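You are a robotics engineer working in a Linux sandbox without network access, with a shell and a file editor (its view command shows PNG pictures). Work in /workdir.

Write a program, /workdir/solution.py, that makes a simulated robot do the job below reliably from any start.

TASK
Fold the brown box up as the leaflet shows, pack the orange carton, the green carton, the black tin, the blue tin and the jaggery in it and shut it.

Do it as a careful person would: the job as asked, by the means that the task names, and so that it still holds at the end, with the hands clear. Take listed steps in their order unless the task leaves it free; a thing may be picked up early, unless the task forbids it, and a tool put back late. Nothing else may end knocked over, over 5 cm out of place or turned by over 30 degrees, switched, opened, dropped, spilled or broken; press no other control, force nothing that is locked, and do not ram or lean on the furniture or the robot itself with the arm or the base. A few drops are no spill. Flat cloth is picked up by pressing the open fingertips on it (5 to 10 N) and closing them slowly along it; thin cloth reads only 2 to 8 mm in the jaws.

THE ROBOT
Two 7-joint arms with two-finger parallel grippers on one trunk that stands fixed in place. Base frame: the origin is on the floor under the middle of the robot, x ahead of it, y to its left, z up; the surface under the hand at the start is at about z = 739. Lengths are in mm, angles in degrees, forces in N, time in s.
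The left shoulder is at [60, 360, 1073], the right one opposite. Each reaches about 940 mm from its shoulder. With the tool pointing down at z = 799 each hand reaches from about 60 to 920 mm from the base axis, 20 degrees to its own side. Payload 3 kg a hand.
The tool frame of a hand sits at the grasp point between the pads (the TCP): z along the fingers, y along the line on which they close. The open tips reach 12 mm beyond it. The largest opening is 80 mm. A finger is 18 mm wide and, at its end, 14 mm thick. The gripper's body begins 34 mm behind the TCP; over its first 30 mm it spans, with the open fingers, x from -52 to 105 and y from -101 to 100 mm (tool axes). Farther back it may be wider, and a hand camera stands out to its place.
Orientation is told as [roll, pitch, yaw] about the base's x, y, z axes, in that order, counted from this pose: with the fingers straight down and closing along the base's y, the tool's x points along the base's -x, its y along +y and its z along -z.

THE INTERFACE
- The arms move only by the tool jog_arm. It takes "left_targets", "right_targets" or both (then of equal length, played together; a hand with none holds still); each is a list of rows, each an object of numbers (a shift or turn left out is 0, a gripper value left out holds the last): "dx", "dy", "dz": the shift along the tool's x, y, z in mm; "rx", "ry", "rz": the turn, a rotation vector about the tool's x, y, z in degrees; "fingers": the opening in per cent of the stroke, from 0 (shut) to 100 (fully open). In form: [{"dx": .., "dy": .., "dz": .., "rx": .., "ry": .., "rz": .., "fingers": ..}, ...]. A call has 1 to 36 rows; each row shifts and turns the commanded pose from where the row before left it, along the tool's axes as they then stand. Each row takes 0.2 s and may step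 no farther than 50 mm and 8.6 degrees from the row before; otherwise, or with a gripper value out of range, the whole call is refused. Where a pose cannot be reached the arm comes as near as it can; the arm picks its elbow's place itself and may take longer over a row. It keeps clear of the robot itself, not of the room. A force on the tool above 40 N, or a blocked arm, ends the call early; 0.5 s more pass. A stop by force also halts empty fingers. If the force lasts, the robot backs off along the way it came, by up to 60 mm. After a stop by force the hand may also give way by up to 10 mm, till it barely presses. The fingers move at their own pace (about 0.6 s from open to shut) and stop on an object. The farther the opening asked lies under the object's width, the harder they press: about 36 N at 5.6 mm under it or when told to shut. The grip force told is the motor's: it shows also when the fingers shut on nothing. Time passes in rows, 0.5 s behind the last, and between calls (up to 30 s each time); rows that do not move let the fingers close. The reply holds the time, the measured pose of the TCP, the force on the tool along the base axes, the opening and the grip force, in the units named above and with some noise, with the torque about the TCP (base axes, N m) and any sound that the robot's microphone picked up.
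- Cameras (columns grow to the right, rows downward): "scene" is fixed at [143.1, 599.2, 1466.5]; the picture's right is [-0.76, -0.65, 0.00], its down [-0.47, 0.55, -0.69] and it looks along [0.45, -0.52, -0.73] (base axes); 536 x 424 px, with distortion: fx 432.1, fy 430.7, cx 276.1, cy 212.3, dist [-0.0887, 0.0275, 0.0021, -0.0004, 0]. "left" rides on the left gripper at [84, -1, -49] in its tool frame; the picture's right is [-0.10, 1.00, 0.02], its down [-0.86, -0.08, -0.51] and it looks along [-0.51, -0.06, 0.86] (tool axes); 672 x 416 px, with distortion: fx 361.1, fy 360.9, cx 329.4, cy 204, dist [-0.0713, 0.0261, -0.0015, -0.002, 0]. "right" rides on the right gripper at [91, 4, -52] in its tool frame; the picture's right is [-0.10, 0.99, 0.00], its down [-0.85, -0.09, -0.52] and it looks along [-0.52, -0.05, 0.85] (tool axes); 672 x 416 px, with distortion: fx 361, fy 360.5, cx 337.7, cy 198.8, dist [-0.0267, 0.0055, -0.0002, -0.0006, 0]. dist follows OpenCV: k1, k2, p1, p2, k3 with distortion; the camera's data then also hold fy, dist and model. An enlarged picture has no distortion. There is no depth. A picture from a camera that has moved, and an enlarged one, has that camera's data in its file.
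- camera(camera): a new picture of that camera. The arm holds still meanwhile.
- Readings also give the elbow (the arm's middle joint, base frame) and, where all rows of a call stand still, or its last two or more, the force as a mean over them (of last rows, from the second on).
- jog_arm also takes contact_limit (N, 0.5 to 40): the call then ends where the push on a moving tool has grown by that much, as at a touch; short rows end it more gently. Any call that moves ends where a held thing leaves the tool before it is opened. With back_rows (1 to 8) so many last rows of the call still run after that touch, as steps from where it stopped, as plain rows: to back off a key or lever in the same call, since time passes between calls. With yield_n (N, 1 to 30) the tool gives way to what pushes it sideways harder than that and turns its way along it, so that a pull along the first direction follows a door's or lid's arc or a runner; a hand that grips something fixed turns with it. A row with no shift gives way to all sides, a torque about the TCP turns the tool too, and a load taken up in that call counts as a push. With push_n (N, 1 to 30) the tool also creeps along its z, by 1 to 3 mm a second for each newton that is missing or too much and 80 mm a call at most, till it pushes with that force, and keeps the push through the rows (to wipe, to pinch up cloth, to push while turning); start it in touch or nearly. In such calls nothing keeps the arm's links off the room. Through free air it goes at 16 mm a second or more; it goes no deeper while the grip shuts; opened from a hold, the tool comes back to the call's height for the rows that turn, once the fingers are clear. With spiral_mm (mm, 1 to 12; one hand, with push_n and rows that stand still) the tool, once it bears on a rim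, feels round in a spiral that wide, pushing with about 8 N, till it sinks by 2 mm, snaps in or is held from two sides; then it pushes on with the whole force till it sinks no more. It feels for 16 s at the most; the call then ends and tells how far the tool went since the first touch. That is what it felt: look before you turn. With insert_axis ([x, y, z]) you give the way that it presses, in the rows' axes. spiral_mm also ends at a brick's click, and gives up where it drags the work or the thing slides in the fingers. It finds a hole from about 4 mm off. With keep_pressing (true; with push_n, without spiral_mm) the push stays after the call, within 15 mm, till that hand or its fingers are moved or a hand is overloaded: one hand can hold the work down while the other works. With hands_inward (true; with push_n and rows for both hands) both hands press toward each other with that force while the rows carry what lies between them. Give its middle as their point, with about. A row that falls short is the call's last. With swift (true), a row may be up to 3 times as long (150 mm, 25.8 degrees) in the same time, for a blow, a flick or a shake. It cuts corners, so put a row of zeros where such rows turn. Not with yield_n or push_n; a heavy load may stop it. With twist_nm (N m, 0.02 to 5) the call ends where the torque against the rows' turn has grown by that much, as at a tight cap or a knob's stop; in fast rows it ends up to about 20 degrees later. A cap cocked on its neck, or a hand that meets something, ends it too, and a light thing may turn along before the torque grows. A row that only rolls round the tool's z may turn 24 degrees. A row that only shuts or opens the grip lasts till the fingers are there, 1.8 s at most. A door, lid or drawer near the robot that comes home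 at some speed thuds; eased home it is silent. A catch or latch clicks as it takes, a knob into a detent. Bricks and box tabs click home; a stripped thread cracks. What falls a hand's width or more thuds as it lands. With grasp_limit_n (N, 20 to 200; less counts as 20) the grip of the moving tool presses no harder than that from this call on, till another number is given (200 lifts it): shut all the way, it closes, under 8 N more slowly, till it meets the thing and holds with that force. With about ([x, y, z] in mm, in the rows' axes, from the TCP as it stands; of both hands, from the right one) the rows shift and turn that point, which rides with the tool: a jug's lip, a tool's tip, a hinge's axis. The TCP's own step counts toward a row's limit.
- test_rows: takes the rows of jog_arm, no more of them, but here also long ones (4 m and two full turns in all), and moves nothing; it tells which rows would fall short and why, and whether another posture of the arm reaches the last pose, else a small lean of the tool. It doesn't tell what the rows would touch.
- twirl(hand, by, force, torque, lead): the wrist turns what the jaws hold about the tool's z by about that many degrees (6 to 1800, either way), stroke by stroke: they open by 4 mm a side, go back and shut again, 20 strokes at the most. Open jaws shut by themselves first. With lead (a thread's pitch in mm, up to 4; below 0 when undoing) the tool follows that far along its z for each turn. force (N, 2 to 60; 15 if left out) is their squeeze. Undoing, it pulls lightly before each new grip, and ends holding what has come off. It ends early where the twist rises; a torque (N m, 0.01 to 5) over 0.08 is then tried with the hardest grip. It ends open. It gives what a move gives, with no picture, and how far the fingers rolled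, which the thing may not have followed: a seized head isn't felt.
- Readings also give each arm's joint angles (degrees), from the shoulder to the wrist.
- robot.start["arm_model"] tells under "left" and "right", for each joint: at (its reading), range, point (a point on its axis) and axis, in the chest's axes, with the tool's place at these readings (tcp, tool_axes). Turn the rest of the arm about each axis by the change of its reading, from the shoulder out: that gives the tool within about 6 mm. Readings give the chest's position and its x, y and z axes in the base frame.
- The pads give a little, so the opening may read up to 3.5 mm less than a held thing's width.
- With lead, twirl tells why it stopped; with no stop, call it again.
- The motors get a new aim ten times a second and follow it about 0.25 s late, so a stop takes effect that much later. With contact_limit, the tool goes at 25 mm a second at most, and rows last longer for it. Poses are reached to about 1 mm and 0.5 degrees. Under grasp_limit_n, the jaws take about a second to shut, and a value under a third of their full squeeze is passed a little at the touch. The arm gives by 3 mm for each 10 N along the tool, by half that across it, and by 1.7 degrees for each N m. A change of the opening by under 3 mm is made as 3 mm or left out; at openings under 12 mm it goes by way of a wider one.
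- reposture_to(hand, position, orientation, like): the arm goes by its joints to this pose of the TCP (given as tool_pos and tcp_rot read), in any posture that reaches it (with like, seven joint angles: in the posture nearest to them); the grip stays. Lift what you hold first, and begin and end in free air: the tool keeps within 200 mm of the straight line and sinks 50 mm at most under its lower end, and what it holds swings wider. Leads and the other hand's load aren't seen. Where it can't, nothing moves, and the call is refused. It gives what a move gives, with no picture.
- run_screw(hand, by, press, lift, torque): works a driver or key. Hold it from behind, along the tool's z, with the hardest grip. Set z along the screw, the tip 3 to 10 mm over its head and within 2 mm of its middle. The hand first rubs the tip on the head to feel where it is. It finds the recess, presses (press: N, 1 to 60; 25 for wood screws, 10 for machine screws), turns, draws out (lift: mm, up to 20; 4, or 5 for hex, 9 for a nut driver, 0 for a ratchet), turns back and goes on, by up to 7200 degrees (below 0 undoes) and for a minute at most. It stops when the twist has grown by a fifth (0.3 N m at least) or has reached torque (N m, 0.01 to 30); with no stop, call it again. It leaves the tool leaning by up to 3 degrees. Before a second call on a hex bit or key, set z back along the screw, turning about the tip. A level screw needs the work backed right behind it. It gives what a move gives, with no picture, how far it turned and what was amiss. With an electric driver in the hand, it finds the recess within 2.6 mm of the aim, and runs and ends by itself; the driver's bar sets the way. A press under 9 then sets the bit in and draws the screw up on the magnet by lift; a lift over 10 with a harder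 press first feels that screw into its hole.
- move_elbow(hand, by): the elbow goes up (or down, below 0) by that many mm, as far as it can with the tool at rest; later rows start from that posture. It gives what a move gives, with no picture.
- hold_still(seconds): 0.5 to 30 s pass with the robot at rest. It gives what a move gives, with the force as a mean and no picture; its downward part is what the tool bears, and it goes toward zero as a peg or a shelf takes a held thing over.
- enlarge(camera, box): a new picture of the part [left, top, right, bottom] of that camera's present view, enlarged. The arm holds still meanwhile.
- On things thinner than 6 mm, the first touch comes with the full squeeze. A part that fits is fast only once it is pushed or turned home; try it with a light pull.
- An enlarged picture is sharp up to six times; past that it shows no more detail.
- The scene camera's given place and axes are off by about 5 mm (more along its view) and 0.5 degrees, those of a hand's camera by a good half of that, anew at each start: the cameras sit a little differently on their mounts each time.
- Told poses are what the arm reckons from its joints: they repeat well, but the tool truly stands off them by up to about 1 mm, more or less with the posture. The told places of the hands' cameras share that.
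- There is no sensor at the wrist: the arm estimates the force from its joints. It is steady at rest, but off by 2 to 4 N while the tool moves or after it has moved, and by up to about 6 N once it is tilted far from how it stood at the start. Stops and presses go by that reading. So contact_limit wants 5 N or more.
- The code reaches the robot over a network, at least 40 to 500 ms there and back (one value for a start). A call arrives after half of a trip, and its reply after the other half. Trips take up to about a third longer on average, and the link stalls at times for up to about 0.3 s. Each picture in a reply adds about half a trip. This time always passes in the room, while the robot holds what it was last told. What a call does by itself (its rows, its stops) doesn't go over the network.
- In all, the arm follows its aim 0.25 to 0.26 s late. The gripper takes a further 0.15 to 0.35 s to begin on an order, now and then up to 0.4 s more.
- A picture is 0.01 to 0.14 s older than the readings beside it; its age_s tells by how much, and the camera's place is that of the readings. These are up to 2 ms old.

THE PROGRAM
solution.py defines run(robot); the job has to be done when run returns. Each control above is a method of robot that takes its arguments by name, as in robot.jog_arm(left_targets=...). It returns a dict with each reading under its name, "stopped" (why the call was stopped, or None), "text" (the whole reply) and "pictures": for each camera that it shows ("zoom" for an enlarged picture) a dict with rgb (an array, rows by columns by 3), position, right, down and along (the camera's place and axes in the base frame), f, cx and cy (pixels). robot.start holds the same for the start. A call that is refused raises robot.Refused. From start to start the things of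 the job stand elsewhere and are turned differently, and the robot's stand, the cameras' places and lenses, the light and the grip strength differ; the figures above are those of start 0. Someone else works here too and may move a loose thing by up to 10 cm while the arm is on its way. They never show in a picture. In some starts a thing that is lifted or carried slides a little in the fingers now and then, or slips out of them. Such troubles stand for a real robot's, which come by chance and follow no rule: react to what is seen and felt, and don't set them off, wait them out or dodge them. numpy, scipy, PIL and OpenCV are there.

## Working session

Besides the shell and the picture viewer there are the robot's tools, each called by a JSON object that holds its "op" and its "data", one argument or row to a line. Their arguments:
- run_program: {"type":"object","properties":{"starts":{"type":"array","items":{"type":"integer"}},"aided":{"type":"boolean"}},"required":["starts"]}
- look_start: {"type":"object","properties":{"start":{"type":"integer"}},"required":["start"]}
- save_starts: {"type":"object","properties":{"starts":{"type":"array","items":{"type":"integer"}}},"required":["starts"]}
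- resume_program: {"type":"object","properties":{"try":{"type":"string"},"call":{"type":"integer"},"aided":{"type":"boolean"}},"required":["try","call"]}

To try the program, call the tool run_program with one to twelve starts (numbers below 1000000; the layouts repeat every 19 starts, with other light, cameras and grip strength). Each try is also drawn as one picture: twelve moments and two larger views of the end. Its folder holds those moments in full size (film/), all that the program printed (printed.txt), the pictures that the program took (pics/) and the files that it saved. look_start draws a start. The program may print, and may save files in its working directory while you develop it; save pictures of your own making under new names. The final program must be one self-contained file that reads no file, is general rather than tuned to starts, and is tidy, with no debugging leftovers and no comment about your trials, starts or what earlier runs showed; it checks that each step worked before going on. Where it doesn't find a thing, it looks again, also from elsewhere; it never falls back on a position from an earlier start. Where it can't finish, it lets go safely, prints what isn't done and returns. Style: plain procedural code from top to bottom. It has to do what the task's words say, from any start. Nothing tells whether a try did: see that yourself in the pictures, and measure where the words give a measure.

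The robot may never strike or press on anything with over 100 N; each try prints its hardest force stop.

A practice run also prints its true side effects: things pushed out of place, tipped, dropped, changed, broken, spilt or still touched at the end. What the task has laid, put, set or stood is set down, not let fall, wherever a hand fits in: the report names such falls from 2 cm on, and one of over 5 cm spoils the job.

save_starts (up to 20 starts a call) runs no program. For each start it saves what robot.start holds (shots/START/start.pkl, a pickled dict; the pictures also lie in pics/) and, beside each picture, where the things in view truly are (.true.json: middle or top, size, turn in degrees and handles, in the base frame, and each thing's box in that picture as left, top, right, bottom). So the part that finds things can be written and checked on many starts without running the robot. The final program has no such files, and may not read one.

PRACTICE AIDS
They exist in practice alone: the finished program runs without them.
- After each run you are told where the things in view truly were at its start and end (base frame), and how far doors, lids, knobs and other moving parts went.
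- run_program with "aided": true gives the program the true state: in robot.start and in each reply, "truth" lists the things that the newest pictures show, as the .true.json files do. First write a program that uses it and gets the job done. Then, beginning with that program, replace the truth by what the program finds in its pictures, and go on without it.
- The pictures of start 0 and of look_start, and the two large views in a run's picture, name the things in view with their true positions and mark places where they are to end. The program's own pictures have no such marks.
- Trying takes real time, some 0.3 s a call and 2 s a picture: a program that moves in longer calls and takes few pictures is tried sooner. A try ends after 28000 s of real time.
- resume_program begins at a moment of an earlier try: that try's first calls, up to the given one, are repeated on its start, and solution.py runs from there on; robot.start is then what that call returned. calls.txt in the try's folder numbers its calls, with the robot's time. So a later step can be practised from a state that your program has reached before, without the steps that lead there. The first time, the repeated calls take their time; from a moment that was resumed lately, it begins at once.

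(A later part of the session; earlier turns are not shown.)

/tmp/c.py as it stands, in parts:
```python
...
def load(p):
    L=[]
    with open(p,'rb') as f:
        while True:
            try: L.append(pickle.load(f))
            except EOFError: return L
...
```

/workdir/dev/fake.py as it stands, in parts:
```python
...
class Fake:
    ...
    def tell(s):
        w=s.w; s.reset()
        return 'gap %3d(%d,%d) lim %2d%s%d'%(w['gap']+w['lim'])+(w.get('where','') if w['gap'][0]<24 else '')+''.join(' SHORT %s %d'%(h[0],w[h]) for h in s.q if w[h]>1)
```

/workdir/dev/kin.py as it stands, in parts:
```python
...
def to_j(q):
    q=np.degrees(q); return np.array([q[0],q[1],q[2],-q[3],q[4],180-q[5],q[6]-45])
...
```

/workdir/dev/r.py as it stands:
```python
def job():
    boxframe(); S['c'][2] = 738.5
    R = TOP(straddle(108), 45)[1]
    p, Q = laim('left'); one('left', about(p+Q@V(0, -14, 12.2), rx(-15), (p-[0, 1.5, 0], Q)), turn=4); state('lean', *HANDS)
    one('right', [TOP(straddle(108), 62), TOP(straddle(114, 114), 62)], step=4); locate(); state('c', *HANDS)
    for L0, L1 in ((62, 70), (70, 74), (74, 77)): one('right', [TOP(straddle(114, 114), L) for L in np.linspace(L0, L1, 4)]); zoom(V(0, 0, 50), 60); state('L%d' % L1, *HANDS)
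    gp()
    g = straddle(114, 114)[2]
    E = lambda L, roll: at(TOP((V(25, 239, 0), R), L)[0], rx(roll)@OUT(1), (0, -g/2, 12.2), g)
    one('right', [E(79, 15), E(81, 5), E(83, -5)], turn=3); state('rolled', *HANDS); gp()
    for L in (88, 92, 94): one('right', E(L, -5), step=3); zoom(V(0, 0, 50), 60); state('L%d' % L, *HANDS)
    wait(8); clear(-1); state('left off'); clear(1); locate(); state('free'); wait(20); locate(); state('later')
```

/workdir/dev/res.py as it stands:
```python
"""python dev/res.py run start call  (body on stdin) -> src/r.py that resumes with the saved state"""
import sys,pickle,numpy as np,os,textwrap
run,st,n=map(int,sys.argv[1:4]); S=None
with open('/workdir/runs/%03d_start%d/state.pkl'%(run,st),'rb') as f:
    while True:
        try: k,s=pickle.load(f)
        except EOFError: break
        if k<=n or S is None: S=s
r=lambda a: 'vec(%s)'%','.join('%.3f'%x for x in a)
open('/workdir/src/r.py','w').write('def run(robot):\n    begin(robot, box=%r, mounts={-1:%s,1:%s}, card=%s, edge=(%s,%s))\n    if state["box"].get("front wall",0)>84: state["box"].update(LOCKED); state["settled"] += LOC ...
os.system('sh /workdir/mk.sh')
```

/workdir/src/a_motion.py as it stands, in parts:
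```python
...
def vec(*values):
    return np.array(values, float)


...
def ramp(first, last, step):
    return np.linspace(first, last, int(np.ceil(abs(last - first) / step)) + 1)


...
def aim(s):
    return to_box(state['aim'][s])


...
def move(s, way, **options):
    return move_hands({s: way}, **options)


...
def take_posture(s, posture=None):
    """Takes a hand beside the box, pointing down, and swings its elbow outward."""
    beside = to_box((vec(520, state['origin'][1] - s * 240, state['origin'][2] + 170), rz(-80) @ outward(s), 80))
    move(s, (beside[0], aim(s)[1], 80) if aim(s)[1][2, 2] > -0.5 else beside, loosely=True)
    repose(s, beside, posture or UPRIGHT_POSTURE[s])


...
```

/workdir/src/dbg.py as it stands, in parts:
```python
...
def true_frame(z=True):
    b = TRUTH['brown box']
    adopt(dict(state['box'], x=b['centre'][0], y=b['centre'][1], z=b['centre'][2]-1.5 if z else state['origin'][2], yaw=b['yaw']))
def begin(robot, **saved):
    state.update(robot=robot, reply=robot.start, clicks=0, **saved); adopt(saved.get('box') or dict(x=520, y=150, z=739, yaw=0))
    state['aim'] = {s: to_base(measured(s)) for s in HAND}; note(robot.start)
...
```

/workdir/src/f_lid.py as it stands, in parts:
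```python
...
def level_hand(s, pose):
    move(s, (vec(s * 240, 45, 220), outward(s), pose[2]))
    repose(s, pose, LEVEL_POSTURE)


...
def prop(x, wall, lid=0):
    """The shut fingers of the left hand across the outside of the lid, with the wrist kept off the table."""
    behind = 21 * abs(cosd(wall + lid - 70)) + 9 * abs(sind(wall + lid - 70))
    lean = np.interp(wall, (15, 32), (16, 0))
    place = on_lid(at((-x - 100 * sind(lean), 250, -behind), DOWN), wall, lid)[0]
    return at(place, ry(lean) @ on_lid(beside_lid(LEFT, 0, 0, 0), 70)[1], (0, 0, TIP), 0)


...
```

```bash
cd /workdir && cat src/h_run.py && cat src/d_place.py && cat src/dbg.py && cat mk.sh final.sh
```

```text
# ---------------------------------------------------------------- the job

def achieve(wanted, action, *arguments):
    """Repeats an action until its panels stand as wanted."""
    for _ in range(4):
        attempt(action, *arguments)
        amiss = survey(wanted)
        if not amiss:
            return
    raise RuntimeError('the ' + ' and the '.join(amiss) + ' will not stay in place')


def lock_front():
    """Folds the front wall till it is seen to stand and both its tabs are heard to click."""
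    state['clicks'] = 0
    for _ in range(3):
        achieve({'front wall': (84, 90, 96), 'wall top': (0, 85, 180), 'inner wall': (0, 95, 180)}, fold_front)
        if state['clicks'] >= TABS:
            state['box'].update(LOCKED)
            state['settled'] += LOCKED
            return
    raise RuntimeError('the tabs do not click home')


def fold_box():
    achieve({'right side': (7, 12, 100)}, crease_right_side)
    achieve({'right side': (7, 16, 100), 'left side': (7, 17, 100)}, crease_left_side)
    for s in (RIGHT, LEFT):
        achieve({HAND[s] + ' side': (80, 91, 105), HAND[s] + ' front ear': (-50, -28, 100), HAND[s] + ' back ear': (-50, -28, 100)}, fold_side, s)
    for s in (LEFT, RIGHT):
        achieve({HAND[s] + ' side': (70, 84, 105), HAND[s] + ' front ear': (78, 92, 110)}, fold_ear, s, FRONT)
    achieve({'front wall': (8, 19, 100)}, crease_front)
    lock_front()
    for s in (RIGHT, LEFT):
        achieve({HAND[s] + ' back ear': (80, 95, 110)}, fold_ear, s, BACK)
    achieve({'back wall': (20, 42, 75), 'left lid wing': (50, 94, 120), 'right lid wing': (15, 94, 120), 'lid flap': (30, 49, 120)}, fold_lid)
    square_wings()


def shut_box():
    survey({'back wall': (20, 42, 75), 'lid': (-20, 0, 20)})
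    for _ in range(3):
        attempt(tuck_lid if lid_gape() > 12 else press_lid)
        if looks_shut():
            push_from_edge()
            return
    raise RuntimeError('the lid will not stay shut')


def run(robot):
    state.update(robot=robot, reply=robot.start, clicks=0)
    adopt(dict(x=520, y=150, z=739, yaw=0))
    state['aim'] = {s: to_base(measured(s)) for s in HAND}
    stages = {'laying out': lay_out_blank, 'folding': fold_box, 'packing': pack, 'shutting': shut_box}
    try:
        for name in list(stages):
            stages[name]()
            del stages[name]
        print('The box is folded, packed and shut.')
    except RuntimeError as trouble:
        print(f"Not done: {', '.join(stages)} ({trouble}).")
        with contextlib.suppress(RuntimeError):
            let_go()
# ---------------------------------------------------------------- finding the box

def adopt(box):
    state.update(box=box, origin=vec(box['x'], box['y'], box['z']), yaw=(box['yaw'] + 240) % 360 - 240)


def post(x, y, height, heading):
    """A hand that points down with shut fingers, at a place of the base frame and a height over the table."""
    return to_box((vec(x, y, state['origin'][2] + height), rz(heading) @ DOWN, 0))


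def look_at_blank(height=250):
    x, y = np.clip(to_base((vec(0, 60, 0), DOWN, None))[0][:2], (470, 100), (600, 240))
    return look_from({s: post(x, y - 165 * s, height, 90 * s) for s in HAND})


def touch_blank():
    """The table's height, by a touch on the blank's floor."""
    x, y, _ = to_base((vec(0, 50, 0), DOWN, None))[0]
    move(RIGHT, post(450, -250, 300, 0))
    reach(LEFT, post(x, y, 30, -90))
    require(not move(LEFT, post(x, y, -5, -90), step=3, contact_limit=7), 'the blank is not under the hand')
    height = reading(LEFT, 'tool_pos')[2] - TIP - 3.3
    move(LEFT, post(x, y, 150, -90))
    return height


def find_blank():
    """Finds the flat blank, and from its known shape the table's height and how the cameras sit."""
    for shift in (0, 50, -40):
        state['mounts'] = {s: np.zeros(6) for s in HAND}
        views = look_from({s: post(430 + shift, 175 - 155 * s, 310, 0) for s in HAND})
        views += look_from({s: post(520 + shift, 110 - 240 * s, 450, 90 * s) for s in HAND})
        box = fit_box(search_box(state['box'], views, 280, 180), views, PLACE + ('z',), (14, 9, 5, 3, 2), HAND)
        if edge_marks(box, views).mean() > 0.7:
            adopt(box)
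            views += look_at_blank()
            adopt(fit_box(box, views, PLACE + ('z',), (9, 5, 3, 2), HAND))
            if min(edge_marks(state['box'], [view]).mean() for view in views) > 0.6:
                adopt(fit_box(dict(state['box'], z=touch_blank()), views, PLACE, (5, 3, 2, 2), HAND))
                floor = level_grid(state['origin'], state['origin'][2], 12, 5)
                state['card'] = np.nanmedian([tint_of(from_above(view, view['rgb'], floor, np.nan))
                                              for view in views if view['hand'] == RIGHT], axis=(0, 1, 2))
                return views
    raise RuntimeError('the flat box is not to be found')


def read_box(guesses, views, wanted):
    """The box as the pictures show it, starting from some guesses. The wanted panels may stand at any angle up to their most."""
    def best(boxes):
        return max(boxes, key=lambda box: merit(box, views))

    def refined(box):
        box = fit_box(box, views, PLACE, (14, 9, 5))
        for name, (_, _, most) in wanted.items():
            box[name] = max(range(-45, most, 3), key=lambda angle: merit({**box, name: angle}, views) - 0.04 * abs(angle - box.get(name, 0)))
        return fit_box(box, views, [name for name in box if name not in state['settled']], (9, 5, 3, 2))

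    box = best(map(refined, guesses))
    if edge_marks(box, views).mean() < 0.85:
        box = best([box] + [refined(search_box(guess, views, 120, 40)) for guess in guesses])
    return box


def survey(wanted, sure=FAINT_LIKENESS):
    """Takes the hands clear and sees how the box lies, in doubt from several places.

    Returns the panels that are not surely seen to stand as wanted, each between a least and a most angle about a usual one.
    """
    for s in (RIGHT, LEFT):
        withdraw(s)
    views, expected = [], {name: usual for name, (_, usual, _) in wanted.items()}
    for lookout in LOOKOUTS:
        views += look_from({s: (lookout * (s, 1, 1), outward(s), 80) for s in HAND})
        box = read_box([dict(state['box'], **expected), state['box']], views, wanted)
        amiss = [name for name, (least, _, most) in wanted.items() if not least <= box[name] <= most]
        likeness = edge_marks(box, views).mean()
        if likeness > sure and not amiss:
            break
    require(likeness > FAINT_LIKENESS, 'the box is not to be made out')
    adopt(box)
    return amiss if likeness > sure else list(wanted)


# ---------------------------------------------------------------- the working place

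def map_table(views):
    """The room to the nearest thing at each cell of the table's map, and the table's near edge as a point and its inward direction."""
    def step(axis, span, weights):
        return np.abs(np.ma.median(np.roll(plans, span, axis) - np.roll(plans, -span, axis), axis=0).filled(0)) @ weights

    grid = level_grid(MAP_MIDDLE, state['origin'][2], MAP_CELLS, MAP_PITCH)
    cells = chart_cell((grid - state['origin']) @ rz(state['yaw']))
    off_blank = MAP_PITCH * ndimage.distance_transform_edt(box_model()[1][cells[..., 1], cells[..., 0]] == 255)
    plans = np.ma.masked_invalid([tint_of(from_above(view, view['rgb'], grid, np.nan)) for view in views])
    plans[:, (off_blank < 8) | (grid[..., 0] < STAND_FRONT + 15)] = np.ma.masked

    # The wood's grain changes the colour only narrowly, the table's edge does so widely too.
    contrast = np.minimum(step(2, 1, (0.5, 1, 1)), step(2, 3, (0.5, 1, 1)))
    lines = [(vec(x, state['origin'][1], 0), rz(angle)) for x in ramp(STAND_FRONT, state['origin'][0] - 30, 3) for angle in ramp(-30, 30, 0.6)]
    along = ramp(-450, 450, 10)[:, None]
    place, axes = max(lines, key=lambda line: np.clip(map_value(contrast, line[0] + along * line[1][:, 1]), 0.1, 0.4).sum())

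    steps = np.hypot(step(1, 1, (1, 0.2, 0.2)), step(2, 1, (1, 0.2, 0.2)))
    parts, _ = ndimage.label((steps > 0.22) & ((grid - place) @ axes[:, 0] > 20), np.ones((3, 3)))
    outlines = 1.0 * (parts > 0) * (np.bincount(parts.ravel())[parts] > 20)
    behind = np.max([map_value(outlines, state['origin'] + part * (grid - state['origin'])) for part in ramp(0.1, 1, 0.008)], axis=0)
    taken = (ndimage.grey_closing(behind, 7) > 0.5) | (grid[..., 0] < STAND_FRONT - 20)
    return MAP_PITCH * (ndimage.distance_transform_edt(~taken) - ndimage.distance_transform_edt(taken)), (place, axes[:, 0])


def map_value(chart, points):
    columns, rows = np.moveaxis((points[..., :2] - MAP_MIDDLE) / MAP_PITCH + MAP_CELLS, -1, 0)
    return ndimage.map_coordinates(chart, [rows, columns], order=1, mode='nearest')


def inside_edge(x, y):
    """How far a place of the box's frame lies inside the table's near edge."""
    return (to_base(at((x, y, 0), DOWN))[0] - state['edge'][0]) @ state['edge'][1]


def plan_slide(room, edge):
    """A way for the blank to its working place, as rows of x, y and turn, that keeps it on the table and off other things."""
    def placed(way, points):
        return np.array([points @ rz(yaw).T + (x, y, 0) for x, y, yaw in way])

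    def faults(values):
        way = values.reshape(-1, 3)
        inside = (placed(way, vec((0, -72, 0), (0, 60, 0))) - edge[0]) @ edge[1]
        stretch = {s: np.linalg.norm(way[-1, :2] - shoulder(s)) for s in HAND}
        off = (way[-1] - WORKING_PLACE + (0, 0, np.interp(stretch[RIGHT], (670, 750), (0, 8)))) / WORKING_LEEWAY
        return np.r_[0.15 * (np.diff(np.vstack([start, way]), axis=0) * (1, 1, 4)).ravel(),
                     0.5 * np.maximum(28 - map_value(room, placed(way, outline)).min(axis=1), 0),
                     np.maximum((30, 60) - inside, 0).ravel(),
                     np.maximum(14 - map_value(room, placed(way[-1:], HANDS_ROOM)), 0).ravel(),
                     0.3 * max(70 - inside[-1, 0], 0), 0.6 * max(425 - stretch[LEFT], 0), 0.5 * max(stretch[RIGHT] - 700, 0),
                     10 * off, 15 * off ** 3]

    start, outline = vec(*state['origin'][:2], state['yaw']), box_model()[4]
    return least_squares(faults, np.linspace(start, WORKING_PLACE, 13)[1:].ravel(), max_nfev=60).x.reshape(-1, 3)


def drag_blank(way):
    """Sets two fingertips into the slots of the floor and draws the blank along a way, as far as the wrist turns."""
    side = 1 if state['yaw'] < -5 else -1
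    way = [(x, y, yaw) for x, y, yaw in way if side > 0 or yaw > -28]
    place, axes, opening = at((0, -72.35, -4), rx(-30 * side) @ rz(90 * side) @ DOWN, (-9, 0, TIP), 72)
    move(RIGHT, post(450, -250, 300, 60))
    reach(LEFT, (place + (0, 0, 12), axes, opening))
    move(LEFT, (place, axes, opening), step=2)
    move(LEFT, [to_box((vec(x, y, state['origin'][2]) + rz(yaw) @ place, rz(yaw) @ axes, opening)) for x, y, yaw in way], step=7, swing=2)
    move(LEFT, [shifted(aim(LEFT), z=10), shifted(aim(LEFT), z=130)])
    adopt(dict(state['box'], **dict(zip(PLACE, way[-1]))))


def lay_out_blank():
    """Finds the blank and slides it to where both hands reach all of it."""
    room, state['edge'] = map_table(find_blank())
    goals = []
    for tolerance in range(7, 15):
        before, way = state['box'], plan_slide(room, state['edge'])
        goals.append(way[-1])
        if any(np.abs((goal - (*state['origin'][:2], state['yaw'])) * (1, 1, 3)).max() < tolerance for goal in goals):
            survey({})
            return
        attempt(drag_blank, way)
        views = look_at_blank()
        box = read_box([before, state['box']], views, {})
        if edge_marks(box, views).mean() > 0.7:
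            adopt(box)
        else:
            find_blank()
    raise RuntimeError('the blank does not slide')




# ---- development only
import pickle
np.set_printoptions(precision=1, suppress=True, linewidth=200)
TRUTH = {}; DBG = {'n': 0, 'log': 'log.pkl', 'shown': {}}
_call = call
def note(r):
    for t in (r.get('truth') or []): TRUTH[t['name']] = t
    keep = ('taken', 'truth') if 'taken' in r else [k for k in r if k.endswith(('tool_pos', 'tcp_rot', 'ft_force', 'opening', 'stopped', 'finger_force', 'clock', 'angles'))]
    with open(DBG['log'], 'ab') as f: pickle.dump({k: r.get(k) for k in keep} | {'frame': (state.get('origin'), state.get('yaw')), 'tag': DBG.get('tag')}, f)
def say(*a, **k):
    with open('notes.txt', 'a') as f: print(*a, file=f, **k)
def call(control, **a):
    try: r = _call(control, **a)
    except RuntimeError as e: print('  %d' % DBG['n'], str(e)[:60]); raise
    DBG['n'] += 1; note(r)
    if r['stopped']: (say if 'contact_limit' in a or 'left the tool' in r['stopped'] else print)('  %d STOP' % DBG['n'], r['stopped'][8:75])
    for l in r['text'].split('\n'):
        if 'out of reach' in l: DBG['oor'] = DBG.get('oor', 0) + 1; (print if DBG['oor'] < 4 else say)('  %d !!' % DBG['n'], l[:22], '..', l[l.rfind('row '):][:110])
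        if l.startswith('heard'): (say if l.strip() == 'heard: click, click' else print)('  %d' % DBG['n'], l[:40])
    return r
SHORT = {'right side':'RS','left side':'LS','front wall':'FW','back wall':'BW','wall top':'WT','inner wall':'IW','lid':'LID','lid flap':'FL','right front ear':'RFE','left front ear':'LFE','right back ear':'RBE','left back ear':'LBE','right lid wing':'RW','left lid wing':'LW'}
def fmt(v, d=0): return ','.join('%.*f' % (d, x) for x in v)
def show(tag, *hands):
    t = '%d %s:' % (DBG['n'], tag)
    for s in hands: t += ' %s(%s)F(%s)g%.1f' % (HAND[s][0], fmt(measured(s)[0], 1), fmt(reading(s, 'ft_force')@rz(state['yaw'])), reading(s, 'opening'))
    for n, b in TRUTH.items():
        if n == 'brown box': v = ' box(%s)y%.0ft%.0f' % (fmt((b['centre']-state['origin'])@rz(state['yaw'])), b['yaw']-state['yaw'], b['tilt'])
        elif 'now' in b: v = ' %s=%d' % (SHORT.get(n[10:], n[10:]), round(b['now']))
        else: continue
        if DBG['shown'].get(n, v if v.endswith('=0') else None) != v: t += v
        DBG['shown'][n] = v
    print(t)
def true_frame(z=True):
    b = TRUTH['brown box']
    adopt(dict(state['box'], x=b['centre'][0], y=b['centre'][1], z=b['centre'][2]-1.5 if z else state['origin'][2], yaw=b['yaw']))
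def begin(robot, **saved):
    state.update(robot=robot, reply=robot.start, clicks=0, **saved); adopt(saved.get('box') or dict(x=520, y=150, z=739, yaw=0))
    state['aim'] = {s: to_base(measured(s)) for s in HAND}; note(robot.start)
def mark(t): pass
def _project(pic, P):
    d = np.asarray(P, float) - pic['position']
    return vec(pic['cx'], pic['cy'])+pic['f']*vec(d@pic['right'], d@pic['down'])/(d@pic['along'])
def peek(tag, force=0, P=(0, 60, 70), half=85):
    mark(tag)
    if not (force or DBG.get('peek')): return
    if 'scene' not in DBG: DBG['scene'] = state['robot'].start['pictures'].get('scene') or call('camera', camera='scene')['pictures']['scene']
    u, v = _project(DBG['scene'], to_base((vec(*P), DOWN, 0))[0])
    call('enlarge', camera='scene', box=[int(max(0,u-half*1.26)), int(max(0,v-half)), int(min(535,u+half*1.26)), int(min(423,v+half))]); show(tag, *HAND)
_survey, _locate, _drag, _fit_thing, _read_box = survey, locate, drag_blank, fit_thing, read_box
def read_box(g, views, panels):
    b = _read_box(g, views, panels); T = TRUTH.get('brown box'); t = '%d t%d box %s m%.2f' % (DBG['n'], state['reply']['clock'], fmt([b[k] for k in PLACE]), edge_marks(b, views).mean())
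    if T: t += ' err ' + fmt([b['x']-T['centre'][0], b['y']-T['centre'][1], b['z']+1.5-T['centre'][2], b['yaw']-T['yaw']])
    for k in b:
        v = TRUTH.get('brown box ' + k, {}).get('now')
        if k in panels or v is not None and abs(v - b[k]) > 6 and k not in ('wall top', 'inner wall') and not ('front ear' in k and b.get('front wall', 0) > 80): t += ' %s=%d' % (SHORT[k], round(b[k])) + ('/%d' % round(v) if v is not None and abs(v - b[k]) > 2.5 else '')
    say(t); return b
def survey(e, *a):
    amiss = _survey(e, *a)
    with open('state.pkl', 'ab') as f: pickle.dump((DBG['n'], {k: state[k] for k in ('box', 'mounts', 'card', 'edge')}), f)
    if amiss: print('  %d amiss' % DBG['n'], {k: round(state['box'][k]) for k in amiss})
    return amiss
def fit_thing(t, v):
    t = _fit_thing(t, v); T = TRUTH.get(t['name'])
    say(' %d %s (%s) m%.2f' % (DBG['n'], t['name'][:3], fmt(spot_in_box(t['place'])), t['match']) + (' e' + fmt(np.r_[t['place'] - T['centre'][:2], t['width'] - T['size'][1]]) if T else ''), end=';' if t['level'] == ON_BOARD or abs(spot_in_box(t['place'])[0]) < 45 else '\n'); return t
def see(tag, cam='left'): call('camera', camera=cam); show(tag, *HAND)

def attempt(action, *arguments):
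    try: action(*arguments)
    except RuntimeError as trouble:
        print('  retry', action.__name__, str(trouble)[:90]); peek('trouble', 1); let_go()
_look_from = look_from
def look_from(poses, **o):
    v = _look_from(poses, **o)
    if list(poses) == [LEFT]:
        b = state['box']; say('[w %.2f %.2f %.2f]' % tuple(edge_marks(dict(b, x=b['x'] + d, y=b['y'] + e), v).mean() for d, e in ((0, 0), (12, 0), (0, 15))), end='')
    return v
cd /workdir; cat src/[a-h]_*.py src/dbg.py src/r.py > solution.py
cd /workdir; cat src/[a-h]_*.py > solution.py
```

```bash
cd /workdir && ls runs/111_start127 && sed -n 528,580p runs/111_start127/calls.txt | cut -c1-220 && cat runs/111_start127/printed.txt
```

```text
calls.txt
film
film.png
pics
printed.txt
solution.py
528 1203.3 s camera
529 1205.0 s jog_arm
530 1208.3 s jog_arm
531 1212.7 s reposture_to
532 1214.9 s jog_arm
533 1217.1 s jog_arm
534 1217.4 s camera
535 1218.0 s camera
536 1224.0 s jog_arm
537 1228.6 s reposture_to
538 1233.0 s jog_arm
539 1234.9 s jog_arm
540 1236.7 s jog_arm
541 1238.4 s jog_arm
542 1239.7 s jog_arm
543 1243.4 s jog_arm
544 1244.8 s jog_arm
545 1246.1 s jog_arm
546 1247.1 s jog_arm
547 1248.2 s jog_arm
548 1249.2 s jog_arm
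549 1250.4 s jog_arm
550 1251.5 s jog_arm
551 1252.5 s jog_arm
552 1253.6 s jog_arm
553 1254.7 s jog_arm
554 1255.7 s jog_arm
555 1256.7 s jog_arm
556 1257.8 s jog_arm
557 1258.8 s jog_arm
558 1259.9 s jog_arm
559 1260.9 s jog_arm
560 1262.0 s jog_arm
561 1263.0 s jog_arm
562 1264.1 s jog_arm
563 1265.4 s jog_arm
564 1266.5 s jog_arm
565 1267.5 s jog_arm
566 1268.5 s jog_arm
567 1269.6 s jog_arm
568 1270.7 s jog_arm
569 1271.7 s jog_arm
570 1272.8 s jog_arm
571 1273.9 s jog_arm
572 1274.9 s jog_arm
573 1276.0 s jog_arm
574 1277.5 s jog_arm
575 1281.1 s jog_arm
576 1282.2 s reposture_to
577 1284.2 s jog_arm
578 1285.7 s jog_arm
579 1288.0 s jog_arm
580 1291.7 s reposture_to
Not done: shutting (the lid will not stay shut).
```

```bash
cd /workdir && cat > solution.py <<'E'
def run(robot):
    print(robot.start['text'][:1500])
E
python - <<'E'
import pickle,glob
d=pickle.load(open(sorted(glob.glob('/workdir/shots/*/start.pkl'))[0],'rb'))
m=d['arm_model']['left']
print(m if not isinstance(m,dict) else {k:(v if k!='joints' else [j['range'] for j in v]) for k,v in m.items()})
E
ls dev
```

```text
{'at': [17.12, 3.04, 5.28, 123.4, -0.33, 53.57, 22.63], 'range': [[-164.0, 164.0], [-99.0, 99.0], [-164.0, 164.0], [6.0, 174.0], [-164.0, 164.0], [-33.0, 179.0], [-209.0, 119.0]], 'point': [[60.0, 360.0, 0.0], [60.0, 360.0, 0.0], [76.0, 355.1, 315.6], [152.2, 323.7, 311.2], [482.9, 186.6, 149.6], [482.9, 186.6, 149.6], [564.1, 152.8, 42.6]], 'axis': [[0.0, 0.0, -1.0], [0.2943, 0.9557, 0.0], [-0.0507, 0.0156, -0.9986], [0.3809, 0.9246, -0.0049], [-0.7429, 0.3092, 0.5937], [0.384, 0.9233, -0.0003], [0.0, 0.0003, 1.0]], 'slides': [False, False, False, False, False, False, False], 'tcp': [564.1, 152.7, -57.4], 'tool_axes': [[-1.0, -0.0007, 0.0], [-0.0007, 1.0, -0.0003], [0.0, -0.0003, -1.0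]]}
absent.py
cal.py
dry.py
e1.py
e10.py
e11.py
e12.py
e13.py
e14.py
e15.py
e16.py
e2.py
e3.py
e4.py
e5.py
e6.py
e7.py
e8.py
e9.py
ear.py
ed.py
edge.py
f1.py
fake.py
fam.py
final_096.py
final_100.py
final_110.py
final_111.py
inbox.py
kin.py
layout.py
lib0.py
lib1.py
lint.py
logs.py
packed.py
plan.py
plan2.py
plan3.py
r.py
r_data.py
r_full.py
r_job.py
res.py
room.py
scan.py
shut.py
slack.py
surv.py
sv.py
th.py
top.py
vis0.py
vt.py
```

{"op": "resume_program", "data": {
  "try": "111_start127",
  "call": 546
}}

```text
start 127: the simulator could not run this start; take another
```

```bash
cd /workdir && cp dev/final_111.py solution.py && cat dev/kin.py && cat dev/fake.py && cat dev/dry.py && cat dev/shut.py | head -40
```

```text
import numpy as np
from scipy.spatial.transform import Rotation as Rot
DHA=[0,0,0,82.5,-82.5,0,88]; DHD=[0,0,316,0,384,0,0]; AL=np.radians([0,-90,90,90,-90,90,90])
LO=np.radians([-164,-99,-164,-174,-164,1,-164]); HI=np.radians([164,99,164,-6,164,213,164])
MIR={'left':np.diag([1,-1,1.]),'right':np.eye(3)}
HOME=np.radians([0,0,0,-130,0,130,45])
def to_q(j): return np.radians([j[0],j[1],j[2],-j[3],j[4],180-j[5],j[6]+45])
def to_j(q):
    q=np.degrees(q); return np.array([q[0],q[1],q[2],-q[3],q[4],180-q[5],q[6]-45])
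def frames(q):
    T=np.eye(4); T[:3,3]=[60,-360,1073.]; out=[]
    for i in range(7):
        ca,sa,c,s=np.cos(AL[i]),np.sin(AL[i]),np.cos(q[i]),np.sin(q[i])
        T=T@np.array([[c,-s,0,DHA[i]],[s*ca,c*ca,-sa,-sa*DHD[i]],[s*sa,c*sa,ca,ca*DHD[i]],[0,0,0,1]]); out.append(T)
    c=np.sqrt(.5)
    out.append(T@np.array([[-c,-c,0,0],[c,-c,0,0],[0,0,1,207],[0,0,0,1]]))
    return out
def ik(h,q,p,R,it=40):
    p=MIR[h]@p; R=MIR[h]@R@MIR[h]; q=q.copy()
    for k in range(it):
        F=frames(q); E=F[7]
        e=np.r_[(p-E[:3,3])/300,Rot.from_matrix(R@E[:3,:3].T).as_rotvec()]
        if np.abs(e).max()<2e-4: break
        J=np.array([np.r_[np.cross(T[:3,2],E[:3,3]-T[:3,3])/300,T[:3,2]] for T in F[:7]]).T
        dq=J.T@np.linalg.solve(J@J.T+1e-3*np.eye(6),e)
        dq*=min(1,0.2/np.abs(dq).max())
        q=np.clip(q+dq,LO,HI)
    return q,np.linalg.norm(e[:3])*300+np.degrees(np.linalg.norm(e[3:]))
SPH=[(0,[0,-60,0],62),(0,[0,0,-130],58),(1,[0,0,60],62),(1,[0,-130,0],58),(2,[0,0,-70],56),(2,[82,55,0],58),(3,[0,0,55],58),(3,[-82,70,0],58),
(4,[0,0,-230],57),(4,[0,40,-180],48),(4,[0,75,-130],36),(4,[0,88,-80],36),(4,[0,92,-40],38),(4,[0,80,0],52),(4,[0,40,0],52),
(5,[0,0,5],50),(5,[44,0,10],48),(5,[88,50,0],46),(5,[88,15,0],45),(5,[88,-20,0],45),(5,[88,-45,0],45),
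(6,[0,0,68],45),(6,[0,0,90],45),(6,[40,40,80],30),(6,[52,52,84],24)]
HSPH=[([0,y,z],r) for y in (-80,-55,-28,0,28,55,80) for z,r in ((-54,22),(-80,25))]+[([-41,y,z],17) for y in (-12,12) for z in (-48,-64)]+[([90,0,-57],24),([50,0,-72],10),([0,0,0],16),([0,0,-20],18)]
def spheres(h,q):
    F=frames(q); L=SPH+[(7,c,r) for c,r in HSPH]
    return np.array([F[i][:3,:3]@c+F[i][:3,3] for i,c,r in L])@MIR[h],np.array([r for i,c,r in L]),[l[0] for l in L]
def gap(ql,qr):
    a,ra,la=spheres('left',ql); b,rb,lb=spheres('right',qr)
    d=np.linalg.norm(a[:,None]-b,axis=2)-ra[:,None]-rb
    i,j=np.unravel_index(d.argmin(),d.shape)
    return round(d.min()),la[i]+1,lb[j]+1
def solve(h,p,R):
    q=HOME
    DOWN=np.diag([-1.,1,-1])
    q,e=ik(h,q,p,DOWN)
    v=Rot.from_matrix(R@DOWN.T).as_rotvec()
    for t in np.linspace(0.1,1,10): q,e=ik(h,q,p,Rot.from_rotvec(v*t).as_matrix()@DOWN)
    return q,e
def near(h,p,R,like):
    """posture nearest to like (joint readings)"""
    q,e=solve(h,p,R); l=to_q(like)
    for k in range(25):
        F=frames(q); E=F[7]
        J=np.array([np.r_[np.cross(T[:3,2],E[:3,3]-T[:3,3])/300,T[:3,2]] for T in F[:7]]).T
        n=np.linalg.svd(J)[2][-1]; s=np.clip(0.7*n@(l-q),-.2,.2)
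        if abs(s)<3e-3: break
        q,e=ik(h,q+s*n,p,R)
    return q,e
"""kinematic stand-in for the robot: reach, joint limits and arm gap only"""
import numpy as np, sys
sys.path.insert(0,'/workdir/dev')
from kin import *
DOWN=np.diag([-1.,1,-1])
class Fake:
    class Refused(Exception): pass
    def __init__(s,c,yaw,jl=(17.1,3,5.3,123.4,-.3,53.6,22.6),jr=(-2.5,-9,.4,134.1,.1,55,-2.2)):
        s.q={'left':to_q(jl),'right':to_q(jr)}; s.g={'left':80,'right':80}
        s.aim={h:s.fk(h) for h in s.q}; s.c=c; s.yaw=yaw; s.reset(); s.start=s.reply()
    def reset(s): s.w={'gap':(999,0,0),'left':0,'right':0,'lim':(99,'',0)}
    def fk(s,h):
        E=frames(s.q[h])[7]; return MIR[h]@E[:3,3],MIR[h]@E[:3,:3]@MIR[h]
    def reply(s):
        r={'text':'','stopped':None,'clock':0,'pictures':{'scene':dict(position=np.array([143,599,1466.]),right=[-.76,-.65,0],down=[-.47,.55,-.69],along=[.45,-.52,-.73],f=432,cx=276,cy=212)},
           'truth':[dict(name='brown box',centre=np.array(s.c,float),yaw=s.yaw,tilt=0)]}
        for h in s.q:
            p,R=s.aim[h]
            r.update({h+'_tool_pos':p,h+'_tcp_rot':Rot.from_matrix(R@DOWN).as_euler('xyz',degrees=True),h+'_ft_force':np.zeros(3),h+'_torque':np.zeros(3),h+'_opening':s.g[h],h+'_joint angles':to_j(s.q[h])})
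        return r
    def check(s):
        g=gap(s.q['left'],s.q['right'])
        if g<s.w['gap']: s.w['gap']=g; s.w['where']=' '.join(str(((s.aim[h][0]-s.c)@Rot.from_euler('z',s.yaw,degrees=True).as_matrix()).round().astype(int)) for h in s.q)
        for h in s.q:
            m=np.degrees(np.minimum(s.q[h]-LO,HI-s.q[h])); m[3]=min(m[3],-np.degrees(s.q[h][3])-30)
            s.w['lim']=min(s.w['lim'],(round(m.min()),h[0],int(m.argmin())+1))
    def jog_arm(s,left_targets=None,right_targets=None,**k):
        W={h:w for h,w in(('left',left_targets),('right',right_targets)) if w}
        for i in range(len(next(iter(W.values())))):
            for h in W:
                w=W[h][i]; p,R=s.aim[h]
                s.aim[h]=p+R@[w['dx'],w['dy'],w['dz']],R@Rot.from_rotvec(np.radians([w['rx'],w['ry'],w['rz']])).as_matrix()
                s.q[h],e=ik(h,s.q[h],*s.aim[h],it=15); s.w[h]=max(s.w[h],round(e))
                if 'fingers' in w: s.g[h]=w['fingers']*.8
            s.check()
        return s.reply()
    def reposture_to(s,hand,position,orientation,like):
        s.aim[hand]=np.array(position),Rot.from_euler('xyz',orientation,degrees=True).as_matrix()@DOWN
        s.q[hand],e=near(hand,*s.aim[hand],like); s.w[hand]=max(s.w[hand],round(e)); s.check(); return s.reply()
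    def hold_still(s,**k): return s.reply()
    camera=enlarge=hold_still
    def tell(s):
        w=s.w; s.reset()
        return 'gap %3d(%d,%d) lim %2d%s%d'%(w['gap']+w['lim'])+(w.get('where','') if w['gap'][0]<24 else '')+''.join(' SHORT %s %d'%(h[0],w[h]) for h in s.q if w[h]>1)
import os
import sys; sys.path.insert(0,'/workdir'); sys.path.insert(0,'/workdir/dev')
import io, contextlib
from fake import *
import solution as m
from multiprocessing import Pool
ALL=[(473,160,-76),(448,216,-76),(512,202,-86),(499,160,-77),(436,189,-75),(444,157,-75),(532,174,-78),(529,207,-85),(444,189,-72),(448,216,-73)]
def go(a):
    m.DBG['log']='/dev/null'; f=Fake((a[0],a[1],740),a[2]); out=[]
    def mark(t):
        w=f.w; s=f.tell()
        if w['gap'][0]<(14 if w['gap'][1:]==(8,8) else 30) or w['lim'][0]<6 or 'SHORT' in s: out.append(t+' '+s)
    def survey(e):
        t=''.join(m.SHORT[k] for k in list(e)[-2:]); mark(t)
        for s in (1,-1): m.withdraw(s)
        m.move_hands({s: [(l * (s, 1, 1), m.outward(s), 80) for l in m.LOOKOUTS[:int(os.environ.get('NL',1))]] for s in m.HAND}); m.state['box'].update({k:v[1] for k,v in e.items()}); mark(t+'w')
    m.mark=mark; m.require=lambda *a: None; m.survey=survey
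    with contextlib.redirect_stdout(io.StringIO()):
        m.begin(f,edge=(m.vec(a[0]-75,a[1],0),m.vec(1,0,0))); m.true_frame(); m.move_hands({s: m.post(530,170-165*s,250,90*s) for s in m.HAND}); survey({}); exec(sys.argv[2] if len(sys.argv)>2 else 'fold_box(); shut_box()', vars(m))
    return '%s %s'%(a,' | '.join(out))
if __name__=='__main__':
    with Pool(2) as p: print('\n'.join(p.map(go,eval(sys.argv[1]))))
import sys; sys.path.insert(0,'/workdir/dev')
from vt import *
W=lambda e: {k:(0,0,{'lid':99,'back wall':100}.get(k,120)) for k in e}
SH={'back wall':88,'lid':92,'lid flap':88}
for n,st in ((84,58),(84,60),(86,65),(86,73),(86,68),(86,72),(86,75)):
    S=states(n,st); m.state['mounts']=S[-1][1]['mounts']; m.state['settled']=['z']+list(m.LOCKED); G=[g for g in shots(n,st) if len(g[1])==2]
    i=[s['box'].get('lid',0)>70 for k,s in S].index(True); b0=S[i-1][1]['box']; g=[g for g in G if g[0]<S[i][0]][-1]; V=g[1]
    print(st,S[i][0],g[0],end=': ')
    for b in (S[i][1]['box'],m.fit_box(dict(b0,**SH),V,m.PLACE,(14,9,5)),m._read_box([dict(b0,**SH)],V,W(SH)),m._read_box([b0],V,W(SH))):
        print('x%.0f BW%.0f L%.0f F%.0f m%.0f |'%(b['x'],b['back wall'],b['lid'],b['lid flap'],m.merit(b,V)),end=' ')
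    print()
```

```bash
cd /workdir && mkdir -p /tmp/b && cat src/[a-h]_*.py src/dbg.py > /tmp/b/solution.py && cat > dev/propj.py <<'E'
import sys; sys.path.insert(0,'/workdir/dev'); sys.path.insert(0,'/tmp/b')
import io, contextlib
from fake import *
import solution as m
m.DBG['log']='/dev/null'
for a in eval(sys.argv[1]):
    f=Fake((a[0],a[1],740),a[2])
    m.begin(f,edge=(m.vec(a[0]-75,a[1],0),m.vec(1,0,0))); m.true_frame()
    for s in (1,-1): m.take_posture(s)
    m.level_hand(-1,m.prop(200,55)); print(a, to_j(f.q['left']).round())
    low=38
    for tag,w in (('low',[m.prop(130,low),m.prop(52,low)]),('rise',[m.prop(52,w) for w in m.ramp(low,90,4)]),('l24',[m.prop(52,90,l) for l in m.ramp(4,24,4)]),('l48',[m.prop(52,90,l) for l in m.ramp(24,48,4)]),('out',[m.prop(52,90,42),m.prop(130,90,42),m.prop(230,90,42)])):
        m.move(-1,w); print('  ',tag,to_j(f.q['left']).round(),f.aim['left'][0].round(),f.tell())
E
python dev/propj.py "[(559,216,-92),(473,160,-76),(529,207,-85)]"; python dev/res.py 111 2>&1 | head -30; ls runs | grep -E "start(13|32|51|89|108)$"
```

```text
(559, 216, -92) [-23.  99. -15.   6.  97. 115.  92.]
   low [-11.  99. -12.   6.  99. 102.  93.] [790. 272. 826.] gap  36(8,6) lim -24l4 SHORT l 84
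   rise [-15.  99.  -1.   6.  97. 102. 119.] [664. 277. 911.] gap 317(3,8) lim -24l4 SHORT l 203
   l24 [-12.  99.   2.   6.  97. 101. 119.] [612. 278. 910.] gap 301(3,8) lim -24l4 SHORT l 251
   l48 [ -8.  99.   3.   6.  97.  99. 119.] [562. 280. 884.] gap 283(3,8) lim -24l4 SHORT l 306
   out [-24.  99.   6.   6. 100. 119. 119.] [580. 458. 893.] gap 282(3,8) lim -24l4 SHORT l 293
(473, 160, -76) [ -0.  49. -31. 109.  93. 114.  45.]
   low [  8.  53. -22. 103. 105. 102.  48.] [679. 278. 826.] gap  89(8,6) lim 23l4
   rise [ 15.  28. -26. 134.  99.  99.  42.] [558. 247. 911.] gap 257(8,8) lim 40l4
   l24 [ 16.  23. -26. 143.  98.  98.  37.] [507. 235. 910.] gap 244(8,8) lim 31l4
   l48 [ 17.  24. -26. 149.  99.  99.  30.] [459. 223. 884.] gap 242(8,8) lim 25l4
   out [  1.  30. -39. 141.  75. 112.  28.] [427. 398. 893.] gap 243(8,8) lim 26l4
(529, 207, -85) [ -8.  64. -26.  77.  94. 118.  59.]
   low [  2.  67. -20.  76. 101. 105.  60.] [751. 291. 826.] gap  45(8,6) lim 29l2
   rise [  9.  40. -25. 113.  93. 107.  50.] [626. 280. 911.] gap 260(8,8) lim 32l2
   l24 [ 11.  34. -27. 123.  90. 106.  44.] [574. 275. 910.] gap 241(8,8) lim 51l4
   l48 [ 11.  34. -27. 130.  88. 106.  38.] [524. 271. 884.] gap 237(8,8) lim 44l4
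   out [ -4.  43. -34. 115.  75. 121.  38.] [520. 449. 893.] gap 237(8,8) lim 45l4
Traceback (most recent call last):
  File "/workdir/dev/res.py", line 3, in <module>
    run,st,n=map(int,sys.argv[1:4]); S=None
    ^^^^^^^^
ValueError: not enough values to unpack (expected 3, got 1)
057_start13
058_start13
059_start13
067_start51
074_start13
075_start13
079_start13
082_start13
084_start13
093_start89
094_start89
095_start89
100_start108
```

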